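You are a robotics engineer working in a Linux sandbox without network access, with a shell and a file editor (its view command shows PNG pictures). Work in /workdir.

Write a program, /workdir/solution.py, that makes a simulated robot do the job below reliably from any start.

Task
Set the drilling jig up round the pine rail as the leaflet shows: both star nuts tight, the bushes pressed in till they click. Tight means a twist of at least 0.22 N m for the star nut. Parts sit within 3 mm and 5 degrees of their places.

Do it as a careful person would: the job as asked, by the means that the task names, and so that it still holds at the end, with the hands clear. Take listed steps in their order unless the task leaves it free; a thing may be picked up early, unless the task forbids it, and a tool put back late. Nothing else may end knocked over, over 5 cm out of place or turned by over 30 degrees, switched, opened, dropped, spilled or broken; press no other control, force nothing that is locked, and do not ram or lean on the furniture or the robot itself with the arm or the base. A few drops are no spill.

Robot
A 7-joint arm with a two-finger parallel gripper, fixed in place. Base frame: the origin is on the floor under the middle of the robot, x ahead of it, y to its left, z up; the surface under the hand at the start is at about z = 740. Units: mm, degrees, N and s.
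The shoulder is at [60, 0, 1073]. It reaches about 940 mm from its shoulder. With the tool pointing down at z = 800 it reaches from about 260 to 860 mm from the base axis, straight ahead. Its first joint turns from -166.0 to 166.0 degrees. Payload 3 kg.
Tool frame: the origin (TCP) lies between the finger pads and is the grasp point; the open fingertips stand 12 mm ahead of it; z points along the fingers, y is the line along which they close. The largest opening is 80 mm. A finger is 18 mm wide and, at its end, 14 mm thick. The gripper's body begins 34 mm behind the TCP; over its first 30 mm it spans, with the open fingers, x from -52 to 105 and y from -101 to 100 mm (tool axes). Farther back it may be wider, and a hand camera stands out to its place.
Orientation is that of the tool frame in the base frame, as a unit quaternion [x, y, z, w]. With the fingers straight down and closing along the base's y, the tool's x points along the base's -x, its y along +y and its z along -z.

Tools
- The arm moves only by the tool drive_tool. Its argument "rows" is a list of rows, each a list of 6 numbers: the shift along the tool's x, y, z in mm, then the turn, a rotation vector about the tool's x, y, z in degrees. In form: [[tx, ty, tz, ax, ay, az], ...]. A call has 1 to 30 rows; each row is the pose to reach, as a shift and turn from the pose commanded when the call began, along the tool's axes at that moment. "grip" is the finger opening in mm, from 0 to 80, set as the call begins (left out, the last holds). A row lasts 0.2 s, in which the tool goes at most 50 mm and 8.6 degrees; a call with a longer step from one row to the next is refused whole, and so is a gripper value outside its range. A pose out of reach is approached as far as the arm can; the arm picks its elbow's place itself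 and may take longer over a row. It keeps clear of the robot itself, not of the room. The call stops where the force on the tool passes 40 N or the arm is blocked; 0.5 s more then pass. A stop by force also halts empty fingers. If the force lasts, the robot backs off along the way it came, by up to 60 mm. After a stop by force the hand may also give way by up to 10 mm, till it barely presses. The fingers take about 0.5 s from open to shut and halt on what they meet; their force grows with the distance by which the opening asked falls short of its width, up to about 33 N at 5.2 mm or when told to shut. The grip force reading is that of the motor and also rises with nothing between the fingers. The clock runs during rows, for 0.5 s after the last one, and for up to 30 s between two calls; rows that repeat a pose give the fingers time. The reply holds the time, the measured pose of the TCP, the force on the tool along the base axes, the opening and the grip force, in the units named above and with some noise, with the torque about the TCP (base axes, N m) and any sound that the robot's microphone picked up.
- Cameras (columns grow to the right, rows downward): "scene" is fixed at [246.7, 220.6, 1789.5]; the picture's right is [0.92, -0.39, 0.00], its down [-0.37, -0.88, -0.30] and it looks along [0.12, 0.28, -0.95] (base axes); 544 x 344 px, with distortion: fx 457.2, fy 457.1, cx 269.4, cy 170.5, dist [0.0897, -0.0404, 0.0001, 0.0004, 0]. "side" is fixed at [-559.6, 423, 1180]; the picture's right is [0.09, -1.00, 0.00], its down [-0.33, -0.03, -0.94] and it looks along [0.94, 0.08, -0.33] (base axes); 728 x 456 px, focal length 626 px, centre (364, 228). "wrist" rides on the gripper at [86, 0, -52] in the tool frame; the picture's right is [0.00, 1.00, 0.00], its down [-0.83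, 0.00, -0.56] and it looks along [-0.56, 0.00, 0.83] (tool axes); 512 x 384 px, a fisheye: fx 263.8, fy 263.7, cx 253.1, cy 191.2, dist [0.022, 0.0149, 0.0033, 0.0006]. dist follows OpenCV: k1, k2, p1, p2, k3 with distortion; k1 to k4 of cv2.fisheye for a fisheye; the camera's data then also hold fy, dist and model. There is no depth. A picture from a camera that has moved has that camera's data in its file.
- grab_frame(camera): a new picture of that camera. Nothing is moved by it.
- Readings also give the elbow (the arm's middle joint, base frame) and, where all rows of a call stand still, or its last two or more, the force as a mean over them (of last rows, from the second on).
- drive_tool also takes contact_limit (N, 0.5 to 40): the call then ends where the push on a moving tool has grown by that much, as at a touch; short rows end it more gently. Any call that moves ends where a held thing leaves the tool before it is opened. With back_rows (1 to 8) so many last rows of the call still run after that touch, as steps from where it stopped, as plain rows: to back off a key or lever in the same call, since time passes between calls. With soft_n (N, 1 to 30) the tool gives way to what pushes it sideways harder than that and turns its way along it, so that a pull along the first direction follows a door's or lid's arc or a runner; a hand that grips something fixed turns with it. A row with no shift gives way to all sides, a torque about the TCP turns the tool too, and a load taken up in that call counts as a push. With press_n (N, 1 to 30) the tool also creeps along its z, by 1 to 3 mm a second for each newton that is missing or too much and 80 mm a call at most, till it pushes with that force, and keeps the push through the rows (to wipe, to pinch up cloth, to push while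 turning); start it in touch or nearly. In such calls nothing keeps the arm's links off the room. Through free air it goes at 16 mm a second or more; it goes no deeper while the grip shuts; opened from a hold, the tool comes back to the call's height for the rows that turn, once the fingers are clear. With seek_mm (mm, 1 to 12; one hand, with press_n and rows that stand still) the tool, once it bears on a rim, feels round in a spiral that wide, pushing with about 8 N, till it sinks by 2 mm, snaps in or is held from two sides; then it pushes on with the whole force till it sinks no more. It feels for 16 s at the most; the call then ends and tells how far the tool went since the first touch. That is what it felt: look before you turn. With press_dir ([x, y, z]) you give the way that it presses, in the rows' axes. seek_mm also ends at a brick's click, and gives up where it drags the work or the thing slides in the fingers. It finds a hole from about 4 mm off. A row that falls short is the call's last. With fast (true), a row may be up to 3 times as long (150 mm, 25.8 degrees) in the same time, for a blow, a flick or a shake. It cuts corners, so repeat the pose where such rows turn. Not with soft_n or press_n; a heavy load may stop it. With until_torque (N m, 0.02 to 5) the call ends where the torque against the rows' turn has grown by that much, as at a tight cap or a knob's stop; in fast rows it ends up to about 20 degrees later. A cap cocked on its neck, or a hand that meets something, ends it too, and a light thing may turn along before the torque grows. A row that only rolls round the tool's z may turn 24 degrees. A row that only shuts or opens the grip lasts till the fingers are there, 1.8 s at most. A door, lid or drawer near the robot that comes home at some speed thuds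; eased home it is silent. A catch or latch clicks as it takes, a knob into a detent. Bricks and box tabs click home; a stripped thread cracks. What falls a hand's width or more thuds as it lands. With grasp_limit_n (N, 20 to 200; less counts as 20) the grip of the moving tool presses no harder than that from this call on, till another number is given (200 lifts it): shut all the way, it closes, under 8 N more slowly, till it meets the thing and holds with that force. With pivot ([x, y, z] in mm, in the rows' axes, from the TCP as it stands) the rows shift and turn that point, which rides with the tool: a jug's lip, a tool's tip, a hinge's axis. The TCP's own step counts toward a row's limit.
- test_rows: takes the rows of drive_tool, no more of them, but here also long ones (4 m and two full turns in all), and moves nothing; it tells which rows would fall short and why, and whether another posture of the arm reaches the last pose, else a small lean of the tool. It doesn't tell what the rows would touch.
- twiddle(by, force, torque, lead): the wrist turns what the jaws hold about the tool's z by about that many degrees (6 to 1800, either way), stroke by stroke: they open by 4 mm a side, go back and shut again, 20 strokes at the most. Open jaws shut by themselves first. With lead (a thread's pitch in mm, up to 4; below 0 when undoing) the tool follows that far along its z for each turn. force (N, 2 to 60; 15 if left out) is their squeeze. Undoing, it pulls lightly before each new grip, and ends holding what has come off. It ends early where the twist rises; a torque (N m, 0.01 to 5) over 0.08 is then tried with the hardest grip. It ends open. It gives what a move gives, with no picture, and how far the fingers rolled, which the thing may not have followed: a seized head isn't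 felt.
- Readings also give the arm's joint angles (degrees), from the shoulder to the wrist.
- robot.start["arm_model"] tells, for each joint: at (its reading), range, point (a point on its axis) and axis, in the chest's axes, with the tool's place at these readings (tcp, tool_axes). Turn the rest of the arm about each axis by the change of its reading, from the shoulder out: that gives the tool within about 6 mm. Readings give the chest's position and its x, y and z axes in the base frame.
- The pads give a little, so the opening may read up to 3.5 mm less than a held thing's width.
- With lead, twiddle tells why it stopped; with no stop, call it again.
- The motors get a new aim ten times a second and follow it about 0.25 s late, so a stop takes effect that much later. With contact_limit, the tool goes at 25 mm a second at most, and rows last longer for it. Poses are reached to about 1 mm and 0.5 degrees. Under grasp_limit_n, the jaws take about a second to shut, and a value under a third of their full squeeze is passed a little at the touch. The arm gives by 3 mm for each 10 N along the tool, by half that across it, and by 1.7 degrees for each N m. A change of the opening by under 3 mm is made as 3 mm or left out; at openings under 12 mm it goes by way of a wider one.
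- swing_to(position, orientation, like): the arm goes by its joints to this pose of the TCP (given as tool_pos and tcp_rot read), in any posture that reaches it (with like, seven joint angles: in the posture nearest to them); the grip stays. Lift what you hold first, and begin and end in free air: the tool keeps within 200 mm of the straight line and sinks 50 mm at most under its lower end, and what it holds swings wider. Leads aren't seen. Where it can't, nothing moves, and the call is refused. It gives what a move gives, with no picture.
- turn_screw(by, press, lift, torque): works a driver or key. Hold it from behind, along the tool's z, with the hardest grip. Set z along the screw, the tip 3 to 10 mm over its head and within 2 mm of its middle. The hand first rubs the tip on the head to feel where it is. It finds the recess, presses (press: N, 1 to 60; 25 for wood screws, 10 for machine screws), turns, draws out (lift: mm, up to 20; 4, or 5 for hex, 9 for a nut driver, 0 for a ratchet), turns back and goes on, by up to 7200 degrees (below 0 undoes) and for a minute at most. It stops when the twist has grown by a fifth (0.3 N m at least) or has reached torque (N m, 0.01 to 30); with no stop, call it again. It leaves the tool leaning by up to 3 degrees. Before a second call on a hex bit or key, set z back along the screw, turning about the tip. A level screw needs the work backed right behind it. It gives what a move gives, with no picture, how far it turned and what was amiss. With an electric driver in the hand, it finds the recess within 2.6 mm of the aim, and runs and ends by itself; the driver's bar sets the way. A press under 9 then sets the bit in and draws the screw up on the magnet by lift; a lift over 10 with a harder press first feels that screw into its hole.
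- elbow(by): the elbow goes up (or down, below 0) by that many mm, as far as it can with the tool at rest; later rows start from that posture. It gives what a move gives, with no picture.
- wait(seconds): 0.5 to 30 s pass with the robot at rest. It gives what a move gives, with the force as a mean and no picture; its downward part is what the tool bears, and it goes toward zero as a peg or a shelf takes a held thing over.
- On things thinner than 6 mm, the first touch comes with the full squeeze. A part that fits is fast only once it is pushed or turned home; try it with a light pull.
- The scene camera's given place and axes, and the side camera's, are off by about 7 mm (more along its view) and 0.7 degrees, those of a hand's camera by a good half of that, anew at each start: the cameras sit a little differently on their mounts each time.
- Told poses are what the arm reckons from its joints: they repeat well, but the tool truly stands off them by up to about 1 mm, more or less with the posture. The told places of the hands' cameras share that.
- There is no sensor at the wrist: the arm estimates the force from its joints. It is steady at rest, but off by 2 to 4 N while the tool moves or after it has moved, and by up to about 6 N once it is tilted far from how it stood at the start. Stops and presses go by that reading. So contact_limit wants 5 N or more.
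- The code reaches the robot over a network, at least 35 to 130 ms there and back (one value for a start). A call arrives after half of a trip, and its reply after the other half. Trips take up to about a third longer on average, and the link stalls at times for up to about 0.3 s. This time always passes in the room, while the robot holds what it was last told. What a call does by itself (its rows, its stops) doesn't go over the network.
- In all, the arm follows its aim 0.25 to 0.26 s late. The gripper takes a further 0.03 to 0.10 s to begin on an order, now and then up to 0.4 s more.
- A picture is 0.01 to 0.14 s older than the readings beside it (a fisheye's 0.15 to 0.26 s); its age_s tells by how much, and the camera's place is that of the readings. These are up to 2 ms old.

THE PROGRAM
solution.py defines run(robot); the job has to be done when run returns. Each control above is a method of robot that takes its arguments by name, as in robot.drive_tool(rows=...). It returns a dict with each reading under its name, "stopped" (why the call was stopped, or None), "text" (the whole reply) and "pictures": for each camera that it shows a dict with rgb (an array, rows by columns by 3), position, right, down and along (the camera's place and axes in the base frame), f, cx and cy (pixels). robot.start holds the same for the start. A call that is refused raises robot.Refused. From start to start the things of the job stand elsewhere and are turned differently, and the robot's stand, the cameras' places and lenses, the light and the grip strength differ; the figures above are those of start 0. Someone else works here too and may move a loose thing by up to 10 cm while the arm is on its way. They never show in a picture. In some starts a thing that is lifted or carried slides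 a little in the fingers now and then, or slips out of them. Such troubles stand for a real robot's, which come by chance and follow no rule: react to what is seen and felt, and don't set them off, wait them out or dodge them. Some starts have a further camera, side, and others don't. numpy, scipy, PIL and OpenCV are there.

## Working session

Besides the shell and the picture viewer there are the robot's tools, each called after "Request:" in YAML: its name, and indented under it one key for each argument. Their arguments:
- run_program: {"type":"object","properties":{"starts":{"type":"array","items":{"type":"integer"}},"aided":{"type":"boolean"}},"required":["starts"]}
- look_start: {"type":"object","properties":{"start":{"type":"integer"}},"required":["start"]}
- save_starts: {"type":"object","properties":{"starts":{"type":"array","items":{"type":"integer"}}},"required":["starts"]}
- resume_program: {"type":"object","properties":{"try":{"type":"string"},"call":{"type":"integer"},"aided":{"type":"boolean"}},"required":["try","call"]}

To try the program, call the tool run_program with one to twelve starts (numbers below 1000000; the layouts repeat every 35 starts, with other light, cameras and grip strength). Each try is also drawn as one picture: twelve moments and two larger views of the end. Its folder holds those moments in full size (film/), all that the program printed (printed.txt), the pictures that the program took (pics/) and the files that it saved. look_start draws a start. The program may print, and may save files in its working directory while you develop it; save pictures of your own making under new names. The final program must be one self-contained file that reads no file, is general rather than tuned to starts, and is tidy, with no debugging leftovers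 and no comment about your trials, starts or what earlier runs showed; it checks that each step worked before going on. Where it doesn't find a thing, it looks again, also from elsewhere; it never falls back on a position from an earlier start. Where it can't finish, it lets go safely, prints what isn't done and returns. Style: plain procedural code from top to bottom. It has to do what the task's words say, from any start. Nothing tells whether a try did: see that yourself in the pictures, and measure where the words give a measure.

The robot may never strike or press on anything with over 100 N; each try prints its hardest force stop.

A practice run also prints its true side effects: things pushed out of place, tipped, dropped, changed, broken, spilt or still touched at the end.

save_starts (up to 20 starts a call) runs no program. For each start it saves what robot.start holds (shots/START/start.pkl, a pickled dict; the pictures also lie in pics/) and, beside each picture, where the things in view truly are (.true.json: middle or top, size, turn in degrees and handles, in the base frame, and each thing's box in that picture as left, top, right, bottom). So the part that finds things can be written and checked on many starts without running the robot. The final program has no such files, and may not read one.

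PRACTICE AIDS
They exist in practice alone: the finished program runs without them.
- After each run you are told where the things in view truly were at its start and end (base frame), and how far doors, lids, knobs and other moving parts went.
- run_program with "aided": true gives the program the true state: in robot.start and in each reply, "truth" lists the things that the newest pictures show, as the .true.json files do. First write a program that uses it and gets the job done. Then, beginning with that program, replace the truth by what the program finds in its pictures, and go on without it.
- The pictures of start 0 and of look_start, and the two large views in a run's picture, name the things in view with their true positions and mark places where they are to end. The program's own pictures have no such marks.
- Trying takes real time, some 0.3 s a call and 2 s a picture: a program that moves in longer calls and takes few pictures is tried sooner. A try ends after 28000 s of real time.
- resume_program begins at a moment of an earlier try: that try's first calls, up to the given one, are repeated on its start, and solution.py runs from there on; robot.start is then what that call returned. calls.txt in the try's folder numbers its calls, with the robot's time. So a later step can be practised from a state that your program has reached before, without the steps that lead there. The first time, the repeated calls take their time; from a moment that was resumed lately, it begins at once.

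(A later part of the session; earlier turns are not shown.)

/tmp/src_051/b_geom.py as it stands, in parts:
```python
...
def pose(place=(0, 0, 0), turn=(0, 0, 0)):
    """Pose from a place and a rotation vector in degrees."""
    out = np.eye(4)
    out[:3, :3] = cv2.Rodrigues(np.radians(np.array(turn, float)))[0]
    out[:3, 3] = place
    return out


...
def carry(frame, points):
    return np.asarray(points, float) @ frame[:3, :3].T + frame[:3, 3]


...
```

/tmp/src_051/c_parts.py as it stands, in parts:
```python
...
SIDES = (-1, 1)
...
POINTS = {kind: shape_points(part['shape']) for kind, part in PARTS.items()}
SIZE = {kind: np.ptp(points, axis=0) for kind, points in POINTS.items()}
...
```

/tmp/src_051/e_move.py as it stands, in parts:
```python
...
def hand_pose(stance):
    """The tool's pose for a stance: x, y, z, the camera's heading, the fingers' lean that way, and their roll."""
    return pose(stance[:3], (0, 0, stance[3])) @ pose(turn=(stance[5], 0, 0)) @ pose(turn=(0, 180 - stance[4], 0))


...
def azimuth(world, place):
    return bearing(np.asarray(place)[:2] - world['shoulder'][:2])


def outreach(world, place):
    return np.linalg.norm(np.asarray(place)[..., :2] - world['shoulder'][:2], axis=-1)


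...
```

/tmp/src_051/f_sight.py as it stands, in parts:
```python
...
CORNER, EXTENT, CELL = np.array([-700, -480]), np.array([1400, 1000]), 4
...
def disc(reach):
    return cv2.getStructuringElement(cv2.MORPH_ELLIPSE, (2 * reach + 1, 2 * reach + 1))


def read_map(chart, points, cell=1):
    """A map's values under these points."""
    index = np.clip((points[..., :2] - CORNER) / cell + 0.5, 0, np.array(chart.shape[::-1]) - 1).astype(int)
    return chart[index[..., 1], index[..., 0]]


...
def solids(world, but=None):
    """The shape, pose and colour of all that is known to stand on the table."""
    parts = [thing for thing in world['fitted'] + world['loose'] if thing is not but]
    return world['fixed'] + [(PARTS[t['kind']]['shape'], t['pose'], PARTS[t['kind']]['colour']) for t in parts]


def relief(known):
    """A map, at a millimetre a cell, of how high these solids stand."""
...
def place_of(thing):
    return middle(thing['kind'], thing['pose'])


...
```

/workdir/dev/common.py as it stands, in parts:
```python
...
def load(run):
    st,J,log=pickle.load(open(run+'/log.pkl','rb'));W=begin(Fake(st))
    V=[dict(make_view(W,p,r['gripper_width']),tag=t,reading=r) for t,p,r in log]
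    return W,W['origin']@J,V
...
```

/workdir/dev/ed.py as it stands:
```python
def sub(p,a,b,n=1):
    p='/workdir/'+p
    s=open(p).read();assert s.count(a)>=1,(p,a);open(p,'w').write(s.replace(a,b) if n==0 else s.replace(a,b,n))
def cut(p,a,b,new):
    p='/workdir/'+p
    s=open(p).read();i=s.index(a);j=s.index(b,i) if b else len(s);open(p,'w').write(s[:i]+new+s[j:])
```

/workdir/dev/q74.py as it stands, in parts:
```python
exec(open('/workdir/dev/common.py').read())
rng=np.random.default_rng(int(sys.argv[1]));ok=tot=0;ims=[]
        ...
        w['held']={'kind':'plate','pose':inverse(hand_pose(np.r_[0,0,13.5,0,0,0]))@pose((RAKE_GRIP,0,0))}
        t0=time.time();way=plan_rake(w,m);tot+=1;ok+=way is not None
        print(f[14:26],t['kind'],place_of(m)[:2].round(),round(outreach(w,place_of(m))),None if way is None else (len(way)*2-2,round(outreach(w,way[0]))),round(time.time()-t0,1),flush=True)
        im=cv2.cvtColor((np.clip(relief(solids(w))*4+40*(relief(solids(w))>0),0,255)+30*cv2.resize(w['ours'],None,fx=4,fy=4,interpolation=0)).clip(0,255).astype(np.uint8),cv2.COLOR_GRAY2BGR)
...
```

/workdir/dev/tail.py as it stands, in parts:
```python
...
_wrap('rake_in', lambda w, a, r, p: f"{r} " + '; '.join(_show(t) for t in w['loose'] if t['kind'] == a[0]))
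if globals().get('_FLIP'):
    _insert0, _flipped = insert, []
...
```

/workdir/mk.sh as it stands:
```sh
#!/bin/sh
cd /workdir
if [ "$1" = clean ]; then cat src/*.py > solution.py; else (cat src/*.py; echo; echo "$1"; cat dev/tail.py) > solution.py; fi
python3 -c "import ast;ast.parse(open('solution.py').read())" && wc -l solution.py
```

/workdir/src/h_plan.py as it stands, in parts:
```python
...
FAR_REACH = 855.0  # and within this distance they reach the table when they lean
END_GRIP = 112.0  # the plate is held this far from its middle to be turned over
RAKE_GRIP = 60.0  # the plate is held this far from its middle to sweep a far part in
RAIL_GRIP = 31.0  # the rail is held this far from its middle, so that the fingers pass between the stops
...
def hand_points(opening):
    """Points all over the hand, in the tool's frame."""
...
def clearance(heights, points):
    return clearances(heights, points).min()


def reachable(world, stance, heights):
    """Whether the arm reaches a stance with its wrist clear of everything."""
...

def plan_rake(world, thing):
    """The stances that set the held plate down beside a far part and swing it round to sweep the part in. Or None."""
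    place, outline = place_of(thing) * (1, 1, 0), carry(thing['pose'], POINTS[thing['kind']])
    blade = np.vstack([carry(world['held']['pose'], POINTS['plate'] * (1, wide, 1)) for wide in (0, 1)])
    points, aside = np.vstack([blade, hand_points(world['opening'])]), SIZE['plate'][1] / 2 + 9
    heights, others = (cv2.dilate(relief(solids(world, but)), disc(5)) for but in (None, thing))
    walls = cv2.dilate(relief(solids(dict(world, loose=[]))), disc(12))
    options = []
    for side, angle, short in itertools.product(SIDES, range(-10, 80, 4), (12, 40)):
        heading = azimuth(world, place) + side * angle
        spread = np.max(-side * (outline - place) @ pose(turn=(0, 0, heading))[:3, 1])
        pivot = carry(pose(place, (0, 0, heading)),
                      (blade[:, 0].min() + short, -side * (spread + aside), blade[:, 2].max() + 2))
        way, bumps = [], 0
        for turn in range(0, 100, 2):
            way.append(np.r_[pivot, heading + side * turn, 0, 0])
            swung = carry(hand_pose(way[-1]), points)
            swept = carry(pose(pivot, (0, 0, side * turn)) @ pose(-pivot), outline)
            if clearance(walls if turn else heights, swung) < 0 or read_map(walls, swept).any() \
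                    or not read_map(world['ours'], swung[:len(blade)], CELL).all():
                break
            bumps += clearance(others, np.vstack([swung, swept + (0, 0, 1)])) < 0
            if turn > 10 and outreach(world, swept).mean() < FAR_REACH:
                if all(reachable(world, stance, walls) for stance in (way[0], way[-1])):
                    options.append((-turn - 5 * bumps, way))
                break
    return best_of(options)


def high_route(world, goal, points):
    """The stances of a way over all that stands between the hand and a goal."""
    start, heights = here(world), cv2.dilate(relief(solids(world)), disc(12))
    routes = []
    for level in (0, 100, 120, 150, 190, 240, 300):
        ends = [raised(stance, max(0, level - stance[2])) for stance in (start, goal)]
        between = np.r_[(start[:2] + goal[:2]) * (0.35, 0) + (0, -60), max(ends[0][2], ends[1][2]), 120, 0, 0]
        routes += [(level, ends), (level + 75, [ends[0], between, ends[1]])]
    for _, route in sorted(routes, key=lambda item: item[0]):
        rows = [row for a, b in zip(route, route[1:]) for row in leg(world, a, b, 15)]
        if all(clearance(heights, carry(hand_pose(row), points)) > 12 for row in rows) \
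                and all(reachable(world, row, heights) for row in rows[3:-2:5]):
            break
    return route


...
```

View /workdir/dev/t0.png

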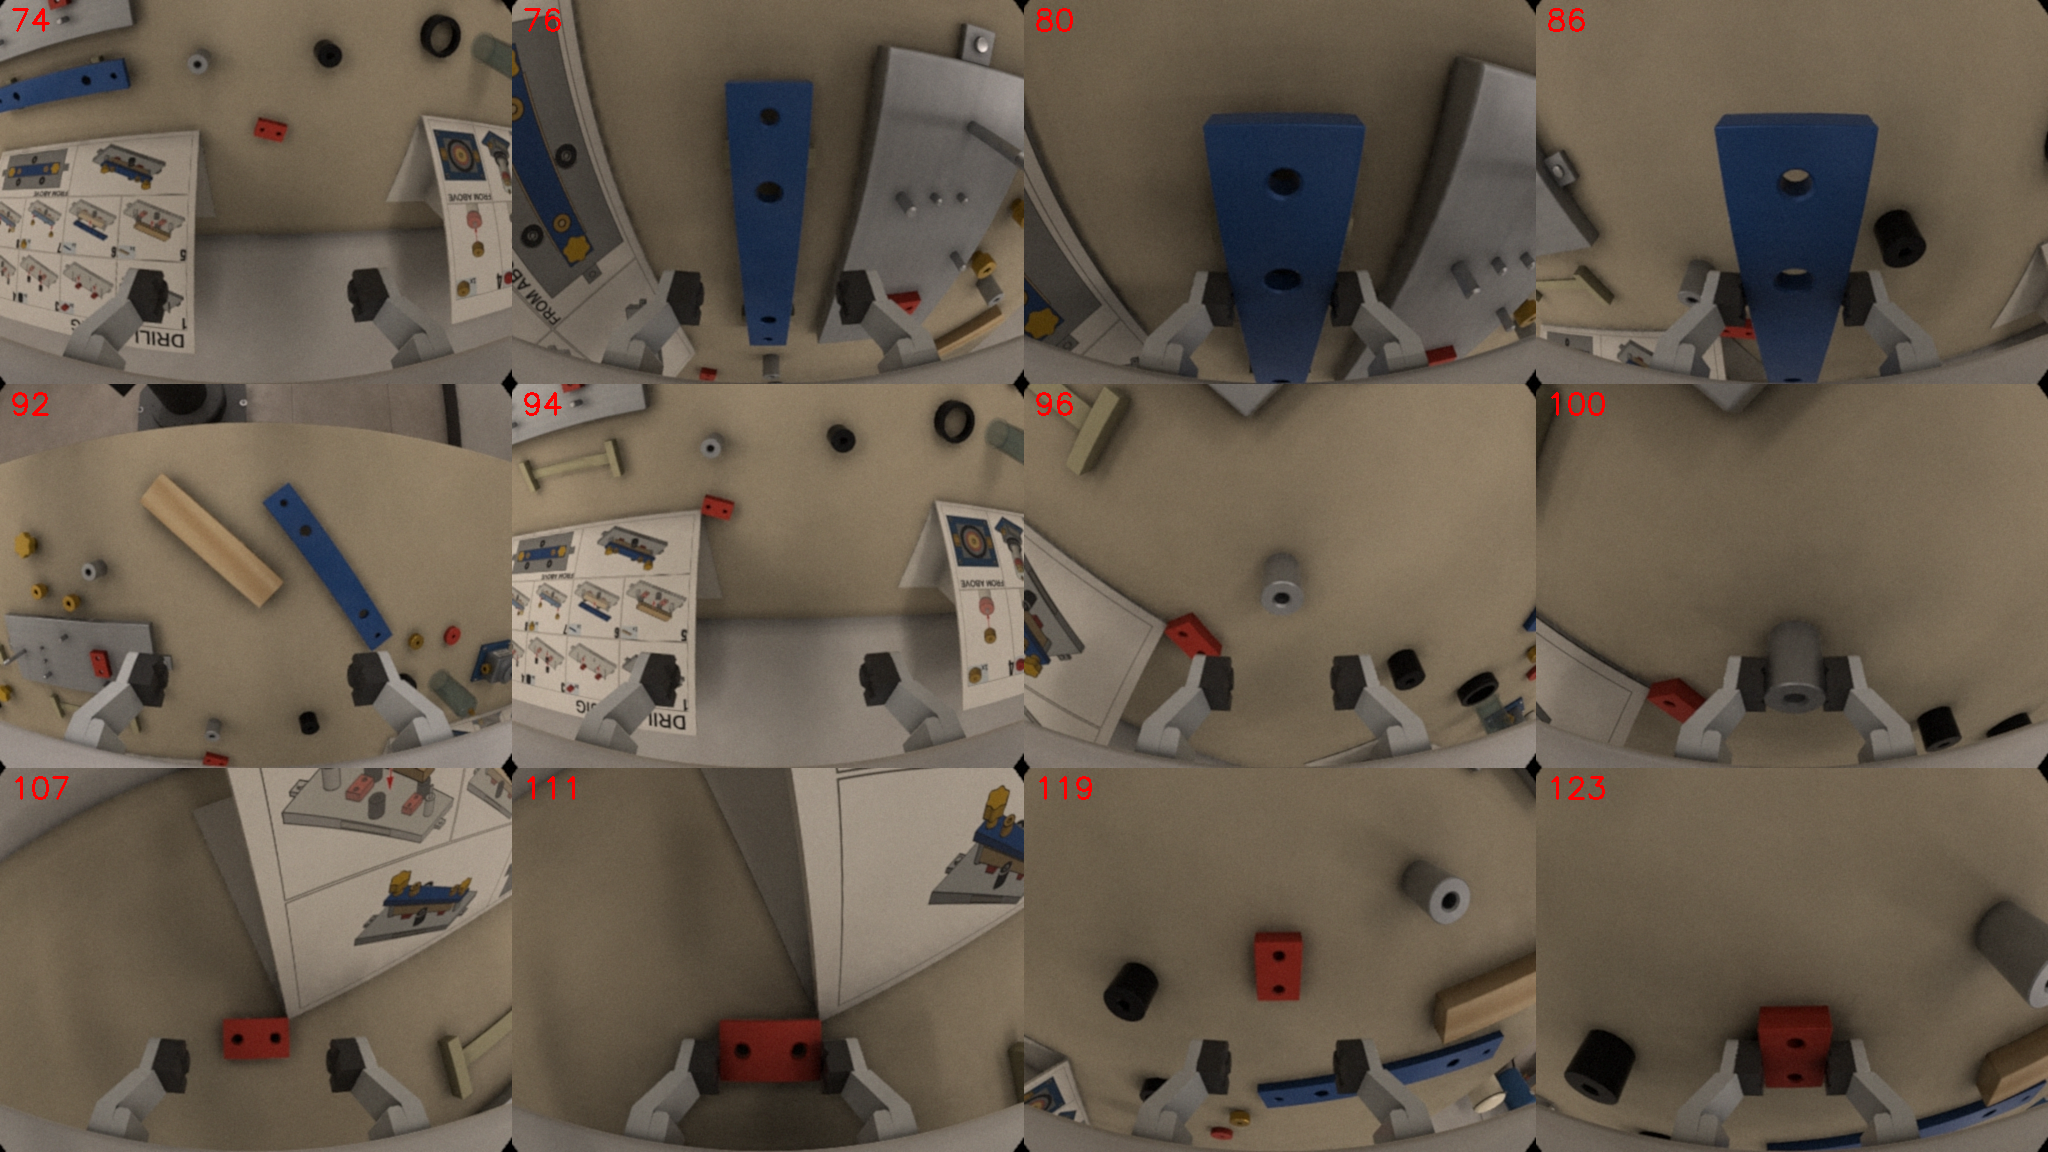

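```bash
cd /workdir && python3 - <<'E'
exec(open('dev/ed.py').read())
cut('src/h_plan.py','def plan_rake(','def high_route(','''def plan_rake(world, thing):
    """The stances that set the held plate down beside a far part and swing it round to sweep the part in. Or None."""
    place = place_of(thing) * (1, 1, 0)
    outline = carry(thing['pose'], POINTS[thing['kind']]) - place
    blade = np.vstack([carry(world['held']['pose'], POINTS['plate'] * (1, wide, 1)) for wide in (0, 1)])
    points = np.vstack([blade, hand_points(world['opening'])])
    aside = np.linalg.norm(outline[:, :2], axis=1).max() + SIZE['plate'][1] / 2
    heights, others = (cv2.dilate(relief(solids(world, but)), disc(5)) for but in (None, thing))
    walls = cv2.dilate(relief(solids(dict(world, loose=[]))), disc(12))
    options = []
    for side, angle, spare in itertools.product(SIDES, range(-10, 80, 4), (20, 35, 55)):
        heading, along = azimuth(world, place) + side * angle, -blade[:, 0].min() - spare
        pivot = carry(pose(place, (0, 0, heading)), (-along, -side * (aside + 7), 0))
        way, bumps = [], 0
        for turn in range(0, 100, 2):
            way.append(np.r_[pivot[:2], blade[:, 2].max() + 2, heading + side * turn, 0, 0])
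            slide = aside * np.radians(turn)  # the part may run out along the plate's edge by this much
            ends = carry(pose(pivot, (0, 0, way[-1][3])), [(along + run, side * aside, 0) for run in (0, slide)])
            swung, swept = carry(hand_pose(way[-1]), points), (ends[:, None] + outline).reshape(-1, 3)
            if slide > spare - 5 or clearance(walls if turn else heights, swung) < 0 or read_map(walls, swept).any() \\
                    or not read_map(world['ours'], swung[:len(blade)], CELL).all():
                break
            bumps += clearance(others, np.vstack([swung, swept + (0, 0, 1)])) < 0
            beyond = outreach(world, ends[1]) - FAR_REACH
            if turn > 10 and beyond < 25:
                options.append((turn + 5 * bumps + 4 * max(beyond, 0), list(way)))
    ways = [way for _, way in sorted(options, key=lambda option: option[0])]
    return next((way for way in ways if reachable(world, way[0], walls) and reachable(world, way[-1], walls)), None)


''')
E
awk 'length>120' src/*.py; (OMP_NUM_THREADS=1 python3 dev/q74.py 0 > /tmp/o0 & OMP_NUM_THREADS=1 python3 dev/q74.py 1 > /tmp/o1; wait); cat /tmp/o0 /tmp/o1
```

```text
048_start144 stop [171. 332.] 922 None 0.1
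048_start144 stop [-420.  127.] 914 None 0.3
048_start144 pad [-329.  237.] 954 None 0.1
048_start148 nut [248. 350.] 918 None 0.2
048_start150 sleeve [-296.  246.] 917 (38, 794) 1.0
048_start152 pad [-327.  297.] 903 (30, 794) 0.4
049_start156 nut [310. 234.] 914 (36, 795) 0.3
049_start156 stop [-213.  225.] 903 (24, 796) 0.4
049_start158 stop [372. 183.] 906 None 0.1
049_start160 pad [-366.  245.] 927 (64, 785) 0.4
050_start174 stop [399. 220.] 920 None 0.1
050_start176 stop [-176.  219.] 912 (24, 795) 0.2
050_start176 sleeve [-394.   50.] 905 (26, 796) 1.2
050_start178 nut [198. 243.] 902 None 0.6
7 14
048_start145 stop [397. 152.] 923 None 0.1
048_start153 stop [-390.  250.] 905 (28, 791) 0.3
048_start155 stop [-446.  210.] 957 None 0.6
048_start155 pad [-356.  208.] 907 (34, 781) 0.2
049_start157 bush [182. 243.] 902 None 1.1
049_start167 stop [260. 273.] 916 None 0.1
050_start169 stop [285. 235.] 920 None 0.2
050_start169 stop [-453.  143.] 903 (32, 781) 0.6
050_start169 pad [-339.  202.] 907 (62, 766) 0.2
050_start171 stop [370. 317.] 956 None 0.1
050_start175 stop [-250.  240.] 921 (38, 791) 1.0
050_start179 stop [240. 310.] 905 (30, 791) 0.3
050_start179 stop [-438.   97.] 901 (24, 794) 0.4
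050_start179 pad [-346.  184.] 917 None 0.3
7 14
```

```bash
cd /workdir && grep -n "def read_map" -A8 src/*.py; grep -n "^CORNER\|^GROUND\|^CELL\|^CHART" src/*.py; grep -n "TABS =\|RACKS =" -A2 src/c_parts.py; cat > dev/q75.py <<'E'
exec(open('/workdir/dev/common.py').read())
import collections
src=open('/workdir/src/h_plan.py').read()
src=src[src.index('def plan_rake('):src.index('def high_route(')]
src=src.replace("                break\n","                WHY[(turn>0, 'slide' if slide > spare - 5 else 'hand' if clearance(walls if turn else heights, swung) < 0 else 'swept' if read_map(walls, swept).any() else 'ours')]+=1;break\n")
src=src.replace("    ways = [","    WHY['options']=len(options);WHY['pivot']=min([round(outreach(world,o[1][0])) for o in options] or [0])\n    ways = [")
exec(src)
t=open('/workdir/dev/q74.py').read().split('\n',1)[1].replace("t0=time.time();","WHY=collections.Counter();t0=time.time();").replace("round(time.time()-t0,1),flush","round(time.time()-t0,1),dict(WHY) if way is None else '',flush")
exec(t)
E
(OMP_NUM_THREADS=1 python3 dev/q75.py 0 > /tmp/o0 & OMP_NUM_THREADS=1 python3 dev/q75.py 1 > /tmp/o1; wait); grep None /tmp/o0 /tmp/o1
```

```text
src/f_sight.py:13:def read_map(chart, points, cell=1):
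src/f_sight.py-14-    """A map's values under these points."""
src/f_sight.py-15-    index = np.clip((points[..., :2] - CORNER) / cell + 0.5, 0, np.array(chart.shape[::-1]) - 1).astype(int)
src/f_sight.py-16-    return chart[index[..., 1], index[..., 0]]
src/f_sight.py-17-
src/f_sight.py-18-
src/f_sight.py-19-def clearances(heights, points):
src/f_sight.py-20-    """How far these points stand over a map of heights."""
src/f_sight.py-21-    return points[..., 2] - read_map(heights, points)
src/f_sight.py:4:CORNER, EXTENT, CELL = np.array([-700, -480]), np.array([1400, 1000]), 4
src/f_sight.py:5:GROUND = np.dstack(np.meshgrid(*[np.arange(c, c + e, CELL, dtype=float) for c, e in zip(CORNER, EXTENT)]))
14:TABS = [slab(s * 160, 0, 23, 24, 0, 5) for s in SIDES] + [rod(s * 160, 0, 5.5, 5, 9) for s in SIDES]
15:RACKS = ([slab(255, 23, 110, 42, 0, 14)] + [slab(s * 84, 123, 12, 56, 0, 14) for s in SIDES]
16-         + [slab(s * 84, 123 + t * 24.5, 12, 7, 14, 20) for s in SIDES for t in SIDES])
17-# The leaflet is a tent card. Its frame lies in its bottom edge and leans back with its face.
/tmp/o0:048_start144 stop [171. 332.] 922 None 0.1 {(False, 'hand'): 91, (True, 'swept'): 35, (True, 'hand'): 12, 'options': 0, 'pivot': 0}
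/tmp/o0:048_start144 stop [-420.  127.] 914 None 0.3 {(False, 'hand'): 105, (True, 'slide'): 7, (True, 'ours'): 2, (False, 'ours'): 24, 'options': 124, 'pivot': 828}
/tmp/o0:048_start144 pad [-329.  237.] 954 None 0.1 {(False, 'hand'): 109, (True, 'swept'): 10, (True, 'hand'): 7, (True, 'ours'): 3, (False, 'ours'): 9, 'options': 0, 'pivot': 0}
/tmp/o0:048_start148 nut [248. 350.] 918 None 0.2 {(False, 'hand'): 70, (True, 'swept'): 45, (True, 'hand'): 2, (True, 'ours'): 3, (False, 'ours'): 18, 'options': 0, 'pivot': 0}
/tmp/o0:049_start158 stop [372. 183.] 906 None 0.1 {(False, 'hand'): 82, (True, 'ours'): 3, (False, 'ours'): 53, 'options': 0, 'pivot': 0}
/tmp/o0:050_start174 stop [399. 220.] 920 None 0.1 {(False, 'hand'): 86, (True, 'hand'): 1, (False, 'ours'): 51, 'options': 0, 'pivot': 0}
/tmp/o0:050_start178 nut [198. 243.] 902 None 0.6 {(False, 'hand'): 111, (True, 'hand'): 7, (True, 'slide'): 15, (True, 'swept'): 4, (True, 'ours'): 1, 'options': 293, 'pivot': 843}
/tmp/o1:048_start145 stop [397. 152.] 923 None 0.1 {(False, 'hand'): 93, (False, 'ours'): 45, 'options': 0, 'pivot': 0}
/tmp/o1:048_start155 stop [-446.  210.] 957 None 0.6 {(True, 'slide'): 41, (True, 'swept'): 3, (False, 'ours'): 39, (True, 'ours'): 15, (True, 'hand'): 2, (False, 'hand'): 38, 'options': 93, 'pivot': 821}
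/tmp/o1:049_start157 bush [182. 243.] 902 None 1.1 {(False, 'hand'): 103, (True, 'hand'): 9, (True, 'swept'): 8, (True, 'slide'): 18, 'options': 572, 'pivot': 819}
/tmp/o1:049_start167 stop [260. 273.] 916 None 0.1 {(False, 'hand'): 89, (True, 'swept'): 23, (True, 'hand'): 4, (False, 'ours'): 21, (True, 'ours'): 1, 'options': 0, 'pivot': 0}
/tmp/o1:050_start169 stop [285. 235.] 920 None 0.2 {(False, 'hand'): 93, (True, 'hand'): 7, (True, 'swept'): 1, (True, 'slide'): 2, (True, 'ours'): 6, (False, 'ours'): 29, 'options': 19, 'pivot': 803}
/tmp/o1:050_start171 stop [370. 317.] 956 None 0.2 {(False, 'hand'): 72, (True, 'slide'): 8, (False, 'ours'): 55, (True, 'ours'): 3, 'options': 0, 'pivot': 0}
/tmp/o1:050_start179 pad [-346.  184.] 917 None 0.4 {(False, 'hand'): 102, (True, 'slide'): 11, (True, 'ours'): 6, (False, 'ours'): 14, (True, 'hand'): 5, 'options': 130, 'pivot': 799}
```

```bash
cd /workdir && python3 - <<'E'
exec(open('dev/ed.py').read())
sub('src/h_plan.py',"""                    or not read_map(world['ours'], swung[:len(blade)], CELL).all():
""","""                    or read_map(foreign, swung[:len(blade)], CELL).any() or not read_map(world['top'], swept, CELL).all():
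""")
sub('src/h_plan.py',"""    walls = cv2.dilate(relief(solids(dict(world, loose=[]))), disc(12))
    options = []
    for side, angle, spare""","""    walls, foreign = cv2.dilate(relief(solids(dict(world, loose=[]))), disc(12)), world['top'] > world['ours']
    options = []
    for side, angle, spare""")
sub('src/h_plan.py',"""            if slide > spare - 5 or clearance(walls if turn else heights, swung) < 0 or read_map(walls, swept).any() \\
                    or read_map(foreign, swung[:len(blade)], CELL).any() or not read_map(world['top'], swept, CELL).all():
""","""            if slide > spare - 5 or read_map(walls, swept).any() or not read_map(world['top'], swept, CELL).all() \\
                    or clearance(walls if turn else heights, swung) < 0 or read_map(foreign, swung[:len(blade)], CELL).any():
""")
sub('src/h_plan.py',"""            if slide > spare - 5 or read_map(walls, swept).any() or not read_map(world['top'], swept, CELL).all() \\
                    or clearance(walls if turn else heights, swung) < 0 or read_map(foreign, swung[:len(blade)], CELL).any():
                break
""","""            if slide > spare - 5 or read_map(walls, swept).any() or not read_map(world['top'], swept, CELL).all():
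                break
            if clearance(walls if turn else heights, swung) < 0 or read_map(foreign, swung[:len(blade)], CELL).any():
                break
""")
E
awk 'length>120' src/*.py; (OMP_NUM_THREADS=1 python3 dev/q75.py 0 > /tmp/o0 & OMP_NUM_THREADS=1 python3 dev/q75.py 1 > /tmp/o1; wait); cat /tmp/o0 /tmp/o1
```

```text
048_start144 stop [171. 332.] 922 None 0.1 {(False, 'hand'): 91, (True, 'swept'): 35, (True, 'hand'): 12, 'options': 0, 'pivot': 0}
048_start144 stop [-420.  127.] 914 None 0.4 {(False, 'hand'): 105, (True, 'slide'): 7, (True, 'ours'): 2, (False, 'ours'): 24, 'options': 124, 'pivot': 828}
048_start144 pad [-329.  237.] 954 None 0.1 {(False, 'hand'): 109, (True, 'swept'): 10, (True, 'hand'): 7, (True, 'ours'): 3, (False, 'ours'): 9, 'options': 0, 'pivot': 0}
048_start148 nut [248. 350.] 918 None 0.2 {(False, 'hand'): 70, (True, 'swept'): 60, (True, 'hand'): 8, 'options': 2, 'pivot': 945}
048_start150 sleeve [-296.  246.] 917 (38, 794) 1.0 
048_start152 pad [-327.  297.] 903 (30, 794) 0.5 
049_start156 nut [310. 234.] 914 (36, 795) 0.4 
049_start156 stop [-213.  225.] 903 (24, 796) 0.4 
049_start158 stop [372. 183.] 906 (30, 792) 0.6 
049_start160 pad [-366.  245.] 927 (64, 785) 0.4 
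050_start174 stop [399. 220.] 920 (38, 798) 0.7 
050_start176 stop [-176.  219.] 912 (24, 795) 0.2 
050_start176 sleeve [-394.   50.] 905 (26, 796) 1.3 
050_start178 nut [198. 243.] 902 None 0.7 {(False, 'hand'): 111, (True, 'hand'): 7, (True, 'slide'): 16, (True, 'swept'): 4, 'options': 298, 'pivot': 843}
9 14
048_start145 stop [397. 152.] 923 None 1.1 {(False, 'hand'): 93, (True, 'slide'): 22, (True, 'hand'): 2, (True, 'swept'): 19, (True, 'ours'): 2, 'options': 469, 'pivot': 800}
048_start153 stop [-390.  250.] 905 (28, 791) 0.3 
048_start155 stop [-446.  210.] 957 None 0.6 {(True, 'slide'): 41, (True, 'swept'): 3, (False, 'ours'): 39, (True, 'ours'): 15, (True, 'hand'): 2, (False, 'hand'): 38, 'options': 93, 'pivot': 821}
048_start155 pad [-356.  208.] 907 (34, 781) 0.3 
049_start157 bush [182. 243.] 902 None 1.1 {(False, 'hand'): 103, (True, 'hand'): 9, (True, 'swept'): 8, (True, 'slide'): 18, 'options': 572, 'pivot': 819}
049_start167 stop [260. 273.] 916 None 0.2 {(False, 'hand'): 89, (True, 'swept'): 33, (True, 'hand'): 16, 'options': 0, 'pivot': 0}
050_start169 stop [285. 235.] 920 None 0.9 {(False, 'hand'): 93, (True, 'hand'): 11, (True, 'swept'): 8, (True, 'slide'): 26, 'options': 410, 'pivot': 803}
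050_start169 stop [-453.  143.] 903 (32, 781) 0.7 
050_start169 pad [-339.  202.] 907 (62, 766) 0.2 
050_start171 stop [370. 317.] 956 None 1.1 {(False, 'hand'): 72, (True, 'slide'): 41, (True, 'swept'): 23, (True, 'hand'): 1, (True, 'ours'): 1, 'options': 356, 'pivot': 850}
050_start175 stop [-250.  240.] 921 (38, 791) 1.0 
050_start179 stop [240. 310.] 905 (30, 791) 0.6 
050_start179 stop [-438.   97.] 901 (24, 794) 0.5 
050_start179 pad [-346.  184.] 917 None 0.4 {(False, 'hand'): 102, (True, 'slide'): 11, (True, 'ours'): 6, (False, 'ours'): 14, (True, 'hand'): 5, 'options': 130, 'pivot': 799}
7 14
```

```bash
cd /workdir && python3 - <<'E'
exec(open('dev/ed.py').read())
sub('src/h_plan.py',"RAKE_GRIP = 60.0","RAKE_GRIP = 104.0")
sub('dev/tail.py',"if globals().get('_FLIP'):","""if globals().get('_STOP'):
    _fit = fit_part
    def fit_part(world, seat):
        if len(world['fitted']) >= _STOP: raise ValueError('dev stop')
        return _fit(world, seat)
if globals().get('_FLIP'):""")
E
(OMP_NUM_THREADS=1 python3 dev/q75.py 0 > /tmp/o0 & OMP_NUM_THREADS=1 python3 dev/q75.py 1 > /tmp/o1; wait); cut -c1-70 /tmp/o0 /tmp/o1; ./mk.sh "_STOP=2"
```

```text
048_start144 stop [171. 332.] 922 None 0.1 {(False, 'hand'): 93, (True
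048_start144 stop [-420.  127.] 914 (22, 788) 0.4 
048_start144 pad [-329.  237.] 954 None 0.1 {(False, 'hand'): 107, (Tr
048_start148 nut [248. 350.] 918 None 0.2 {(False, 'hand'): 69, (True,
048_start150 sleeve [-296.  246.] 917 (24, 789) 0.8 
048_start152 pad [-327.  297.] 903 (20, 794) 0.4 
049_start156 nut [310. 234.] 914 (26, 790) 0.3 
049_start156 stop [-213.  225.] 903 (18, 791) 0.3 
049_start158 stop [372. 183.] 906 (20, 780) 0.4 
049_start160 pad [-366.  245.] 927 (30, 793) 0.4 
050_start174 stop [399. 220.] 920 (24, 794) 0.5 
050_start176 stop [-176.  219.] 912 (22, 787) 0.1 
050_start176 sleeve [-394.   50.] 905 (20, 778) 1.0 
050_start178 nut [198. 243.] 902 None 0.5 {(False, 'hand'): 111, (True
10 14
048_start145 stop [397. 152.] 923 (28, 794) 0.4 
048_start153 stop [-390.  250.] 905 (22, 767) 0.3 
048_start155 stop [-446.  210.] 957 (44, 796) 0.5 
048_start155 pad [-356.  208.] 907 (30, 741) 0.2 
049_start157 bush [182. 243.] 902 (20, 796) 0.3 
049_start167 stop [260. 273.] 916 None 0.2 {(False, 'hand'): 91, (True
050_start169 stop [285. 235.] 920 (24, 795) 0.4 
050_start169 stop [-453.  143.] 903 (24, 741) 0.4 
050_start169 pad [-339.  202.] 907 (22, 785) 0.2 
050_start171 stop [370. 317.] 956 None 1.0 {(False, 'hand'): 77, (True
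050_start175 stop [-250.  240.] 921 (24, 795) 0.5 
050_start179 stop [240. 310.] 905 (20, 793) 0.5 
050_start179 stop [-438.   97.] 901 (18, 789) 0.2 
050_start179 pad [-346.  184.] 917 (26, 795) 0.3 
12 14
2102 solution.py
```

Request:
resume_program:
  try: "051_start204"
  call: 67

```text
start 204: the program ran to its end; ended at 337 s after 88 calls; force stops 0; side effects: none; picture: runs/055_start204/film.png
truly, at the start (base frame, mm): rest pad middle [349.0, 692.0, 746.0], turned 79.0 degrees; rest pad middle [399.0, 745.0, 746.0], turned -141.0 degrees; round locating stop middle [731.0, 184.0, 753.0], turned 116.0 degrees; round locating stop middle [857.0, 351.0, 753.0], turned 178.0 degrees; round locating stop middle [324.0, 795.0, 753.0], turned 10.0 degrees; pine rail blank middle [220.0, 496.0, 750.0], turned 92.0 degrees; spacer sleeve middle [360.0, 404.0, 756.0], turned 128.0 degrees; spacer sleeve middle [438.0, 694.0, 756.0], turned -35.0 degrees; drill plate middle [601.0, 537.0, 759.0], turned -45.0 degrees; drill bush middle [430.0, 401.0, 751.0], turned 12.0 degrees; drill bush middle [465.0, 344.0, 751.0], turned 167.0 degrees; star nut middle [422.0, 283.0, 754.0], turned -145.0 degrees; star nut middle [761.0, 365.0, 754.0], turned 28.0 degrees
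truly, at the end (base frame, mm): rest pad middle [470.0, 494.0, 762.0], turned -46.0 degrees; rest pad middle [452.0, 830.0, 746.0], turned -151.0 degrees; round locating stop middle [731.0, 184.0, 753.0], turned 116.0 degrees; round locating stop middle [857.0, 351.0, 753.0], turned 178.0 degrees; round locating stop middle [324.0, 795.0, 753.0], turned 10.0 degrees; pine rail blank middle [220.0, 496.0, 750.0], turned 92.0 degrees; spacer sleeve middle [360.0, 404.0, 756.0], turned 128.0 degrees; spacer sleeve middle [438.0, 694.0, 756.0], turned -35.0 degrees; drill plate middle [708.0, 379.0, 753.0], turned -53.0 degrees; drill bush middle [430.0, 401.0, 751.0], turned 12.0 degrees; drill bush middle [465.0, 344.0, 751.0], turned 167.0 degrees; star nut middle [422.0, 283.0, 754.0], turned -145.0 degrees; star nut middle [768.0, 370.0, 754.0], turned 25.0 degrees; jig leaflet middle [741.0, 681.0, 873.0], turned -44.0 degrees
The plate has slipped out of the fingers.
Not done: pad, stop, stop, stop, sleeve, sleeve, rail, plate, nut, nut, bush, bush.
```

```bash
cd /workdir && cat runs/055_start204/trace.txt | cut -c1-260 | tail -12; python3 - <<'E'
exec(open('/workdir/dev/common.py').read())
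s,log=pickle.load(open('runs/055_start204/replay.pkl','rb'))
for i,(n,k,r) in enumerate(log):
    if 76<=i: print(i+1,n,{a:b for a,b in k.items() if a!='rows'},len(k.get('rows',[])),r.get('tool_pos'),r.get('ft_force'),r.get('torque'),r.get('gripper_width'),r.get('gripper_force'),r.get('stopped'),r.get('heard'))
E
```

```text
[71 300s] make_room: False
[71 300s] slide_free: False [-291.7, 129.1, 288.9, -269.9, 9.6, 0.0]
[75 314s] search: pad[-311.9, 223.1, 6.0] up1.00 yaw164 s0.96
[81 325s] measure_hold: True d[-0.0, 0.2, -0.0] turn[-0.3, 0.2, 0.1] open 40.0
[82 327s] pick_up: plate[-0.9, 123.3, 19.0] up1.00 yaw-180 s1.03 -> [104.3, 123.3, 27.5, -180.1, 0.0, 0.0] direct=True m2 cost 59
[82 327s] take_plate: True [-104.3, 0.2, 13.6]
[82 327s] plan_rake: pad[-311.9, 223.1, 6.0] up1.00 yaw164 s0.96 None
[83]   drive_tool stopped in row 13: the held thing left the tool; the commanded pose is now the measured on 
[83 331s] travel: SHORT of [360.0, -120.0, 48.5, 205.2, 0.0, 0.0] at [280.9, 22.0, 74.0, -154.9, 0.1, -0.1]
[85 336s] put_down: [280.7, 21.9, 133.4, -154.9, 0.1, 0.0]
[85 336s] rake_in: False 
cpu 53
77 grab_frame {'camera': 'wrist'} 0 None None None None None None None
78 drive_tool {'grip': 50} 4 [673.7, 464.5, 807.7] [0.3, -0.4, 2.8] [0.06, 0.07, 0.14] 50.0 0.1 None None
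79 drive_tool {'contact_limit': 8} 11 [673.9, 463.8, 767.4] [1.0, -1.8, 2.1] [0.14, 0.14, 0.24] 50.0 0.1 None None
80 drive_tool {'grip': 0} 4 [673.6, 463.1, 767.5] [1.1, -0.9, 1.7] [0.18, 0.29, 0.31] 40.0 39.1 None None
81 grab_frame {'camera': 'wrist'} 0 None None None None None None None
82 drive_tool {} 5 [674.0, 463.2, 797.0] [0.5, -1.5, -2.2] [0.26, -0.02, 0.09] 40.0 38.6 None None
83 drive_tool {} 24 [726.6, 267.0, 813.7] [0.0, 1.1, 0.4] [0.04, 0.07, 0.1] 0.0 29.9 stopped in row 13: the held thing left the tool; the commanded pose is now the measured one None
84 wait {'seconds': 2} 0 [726.5, 267.1, 813.6] [0.3, 1.4, 0.1] [0.02, 0.11, 0.11] 0.0 30.3 None None
85 drive_tool {} 7 [726.4, 267.1, 873.1] [0.2, -1.9, -0.2] [0.27, -0.02, 0.13] 0.0 30.6 None None
86 drive_tool {'grip': 80} 5 [726.5, 266.6, 959.8] [-0.4, -1.9, -0.4] [0.38, 0.01, 0.08] 79.9 0.1 None None
```

```bash
cd /workdir && python3 - <<'E'
exec(open('dev/ed.py').read())
sub('src/h_plan.py',"RAKE_GRIP = 104.0","RAKE_GRIP = 60.0")
E
./mk.sh "_STOP=2"
```

```text
2102 solution.py
```

Request:
resume_program:
  try: "051_start204"
  call: 67

```text
start 204: the program ran to its end; ended at 335 s after 86 calls; force stops 0; side effects: none; picture: runs/056_start204/film.png
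truly, at the start (base frame, mm): rest pad middle [349.0, 692.0, 746.0], turned 79.0 degrees; rest pad middle [399.0, 745.0, 746.0], turned -141.0 degrees; round locating stop middle [731.0, 184.0, 753.0], turned 116.0 degrees; round locating stop middle [857.0, 351.0, 753.0], turned 178.0 degrees; round locating stop middle [324.0, 795.0, 753.0], turned 10.0 degrees; pine rail blank middle [220.0, 496.0, 750.0], turned 92.0 degrees; spacer sleeve middle [360.0, 404.0, 756.0], turned 128.0 degrees; spacer sleeve middle [438.0, 694.0, 756.0], turned -35.0 degrees; drill plate middle [601.0, 537.0, 759.0], turned -45.0 degrees; drill bush middle [430.0, 401.0, 751.0], turned 12.0 degrees; drill bush middle [465.0, 344.0, 751.0], turned 167.0 degrees; star nut middle [422.0, 283.0, 754.0], turned -145.0 degrees; star nut middle [761.0, 365.0, 754.0], turned 28.0 degrees
truly, at the end (base frame, mm): rest pad middle [470.0, 494.0, 762.0], turned -45.0 degrees; rest pad middle [452.0, 830.0, 746.0], turned -151.0 degrees; round locating stop middle [731.0, 184.0, 753.0], turned 116.0 degrees; round locating stop middle [857.0, 351.0, 753.0], turned 178.0 degrees; round locating stop middle [324.0, 795.0, 753.0], turned 10.0 degrees; pine rail blank middle [220.0, 496.0, 750.0], turned 92.0 degrees; spacer sleeve middle [360.0, 404.0, 756.0], turned 128.0 degrees; spacer sleeve middle [438.0, 694.0, 756.0], turned -35.0 degrees; drill plate middle [583.0, 143.0, 745.0], turned -18.0 degrees; drill bush middle [430.0, 401.0, 751.0], turned 12.0 degrees; drill bush middle [465.0, 344.0, 751.0], turned 167.0 degrees; star nut middle [422.0, 283.0, 754.0], turned -145.0 degrees; star nut middle [761.0, 365.0, 754.0], turned 28.0 degrees
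Not done: pad, stop, stop, stop, sleeve, sleeve, rail, plate, nut, nut, bush, bush.
```

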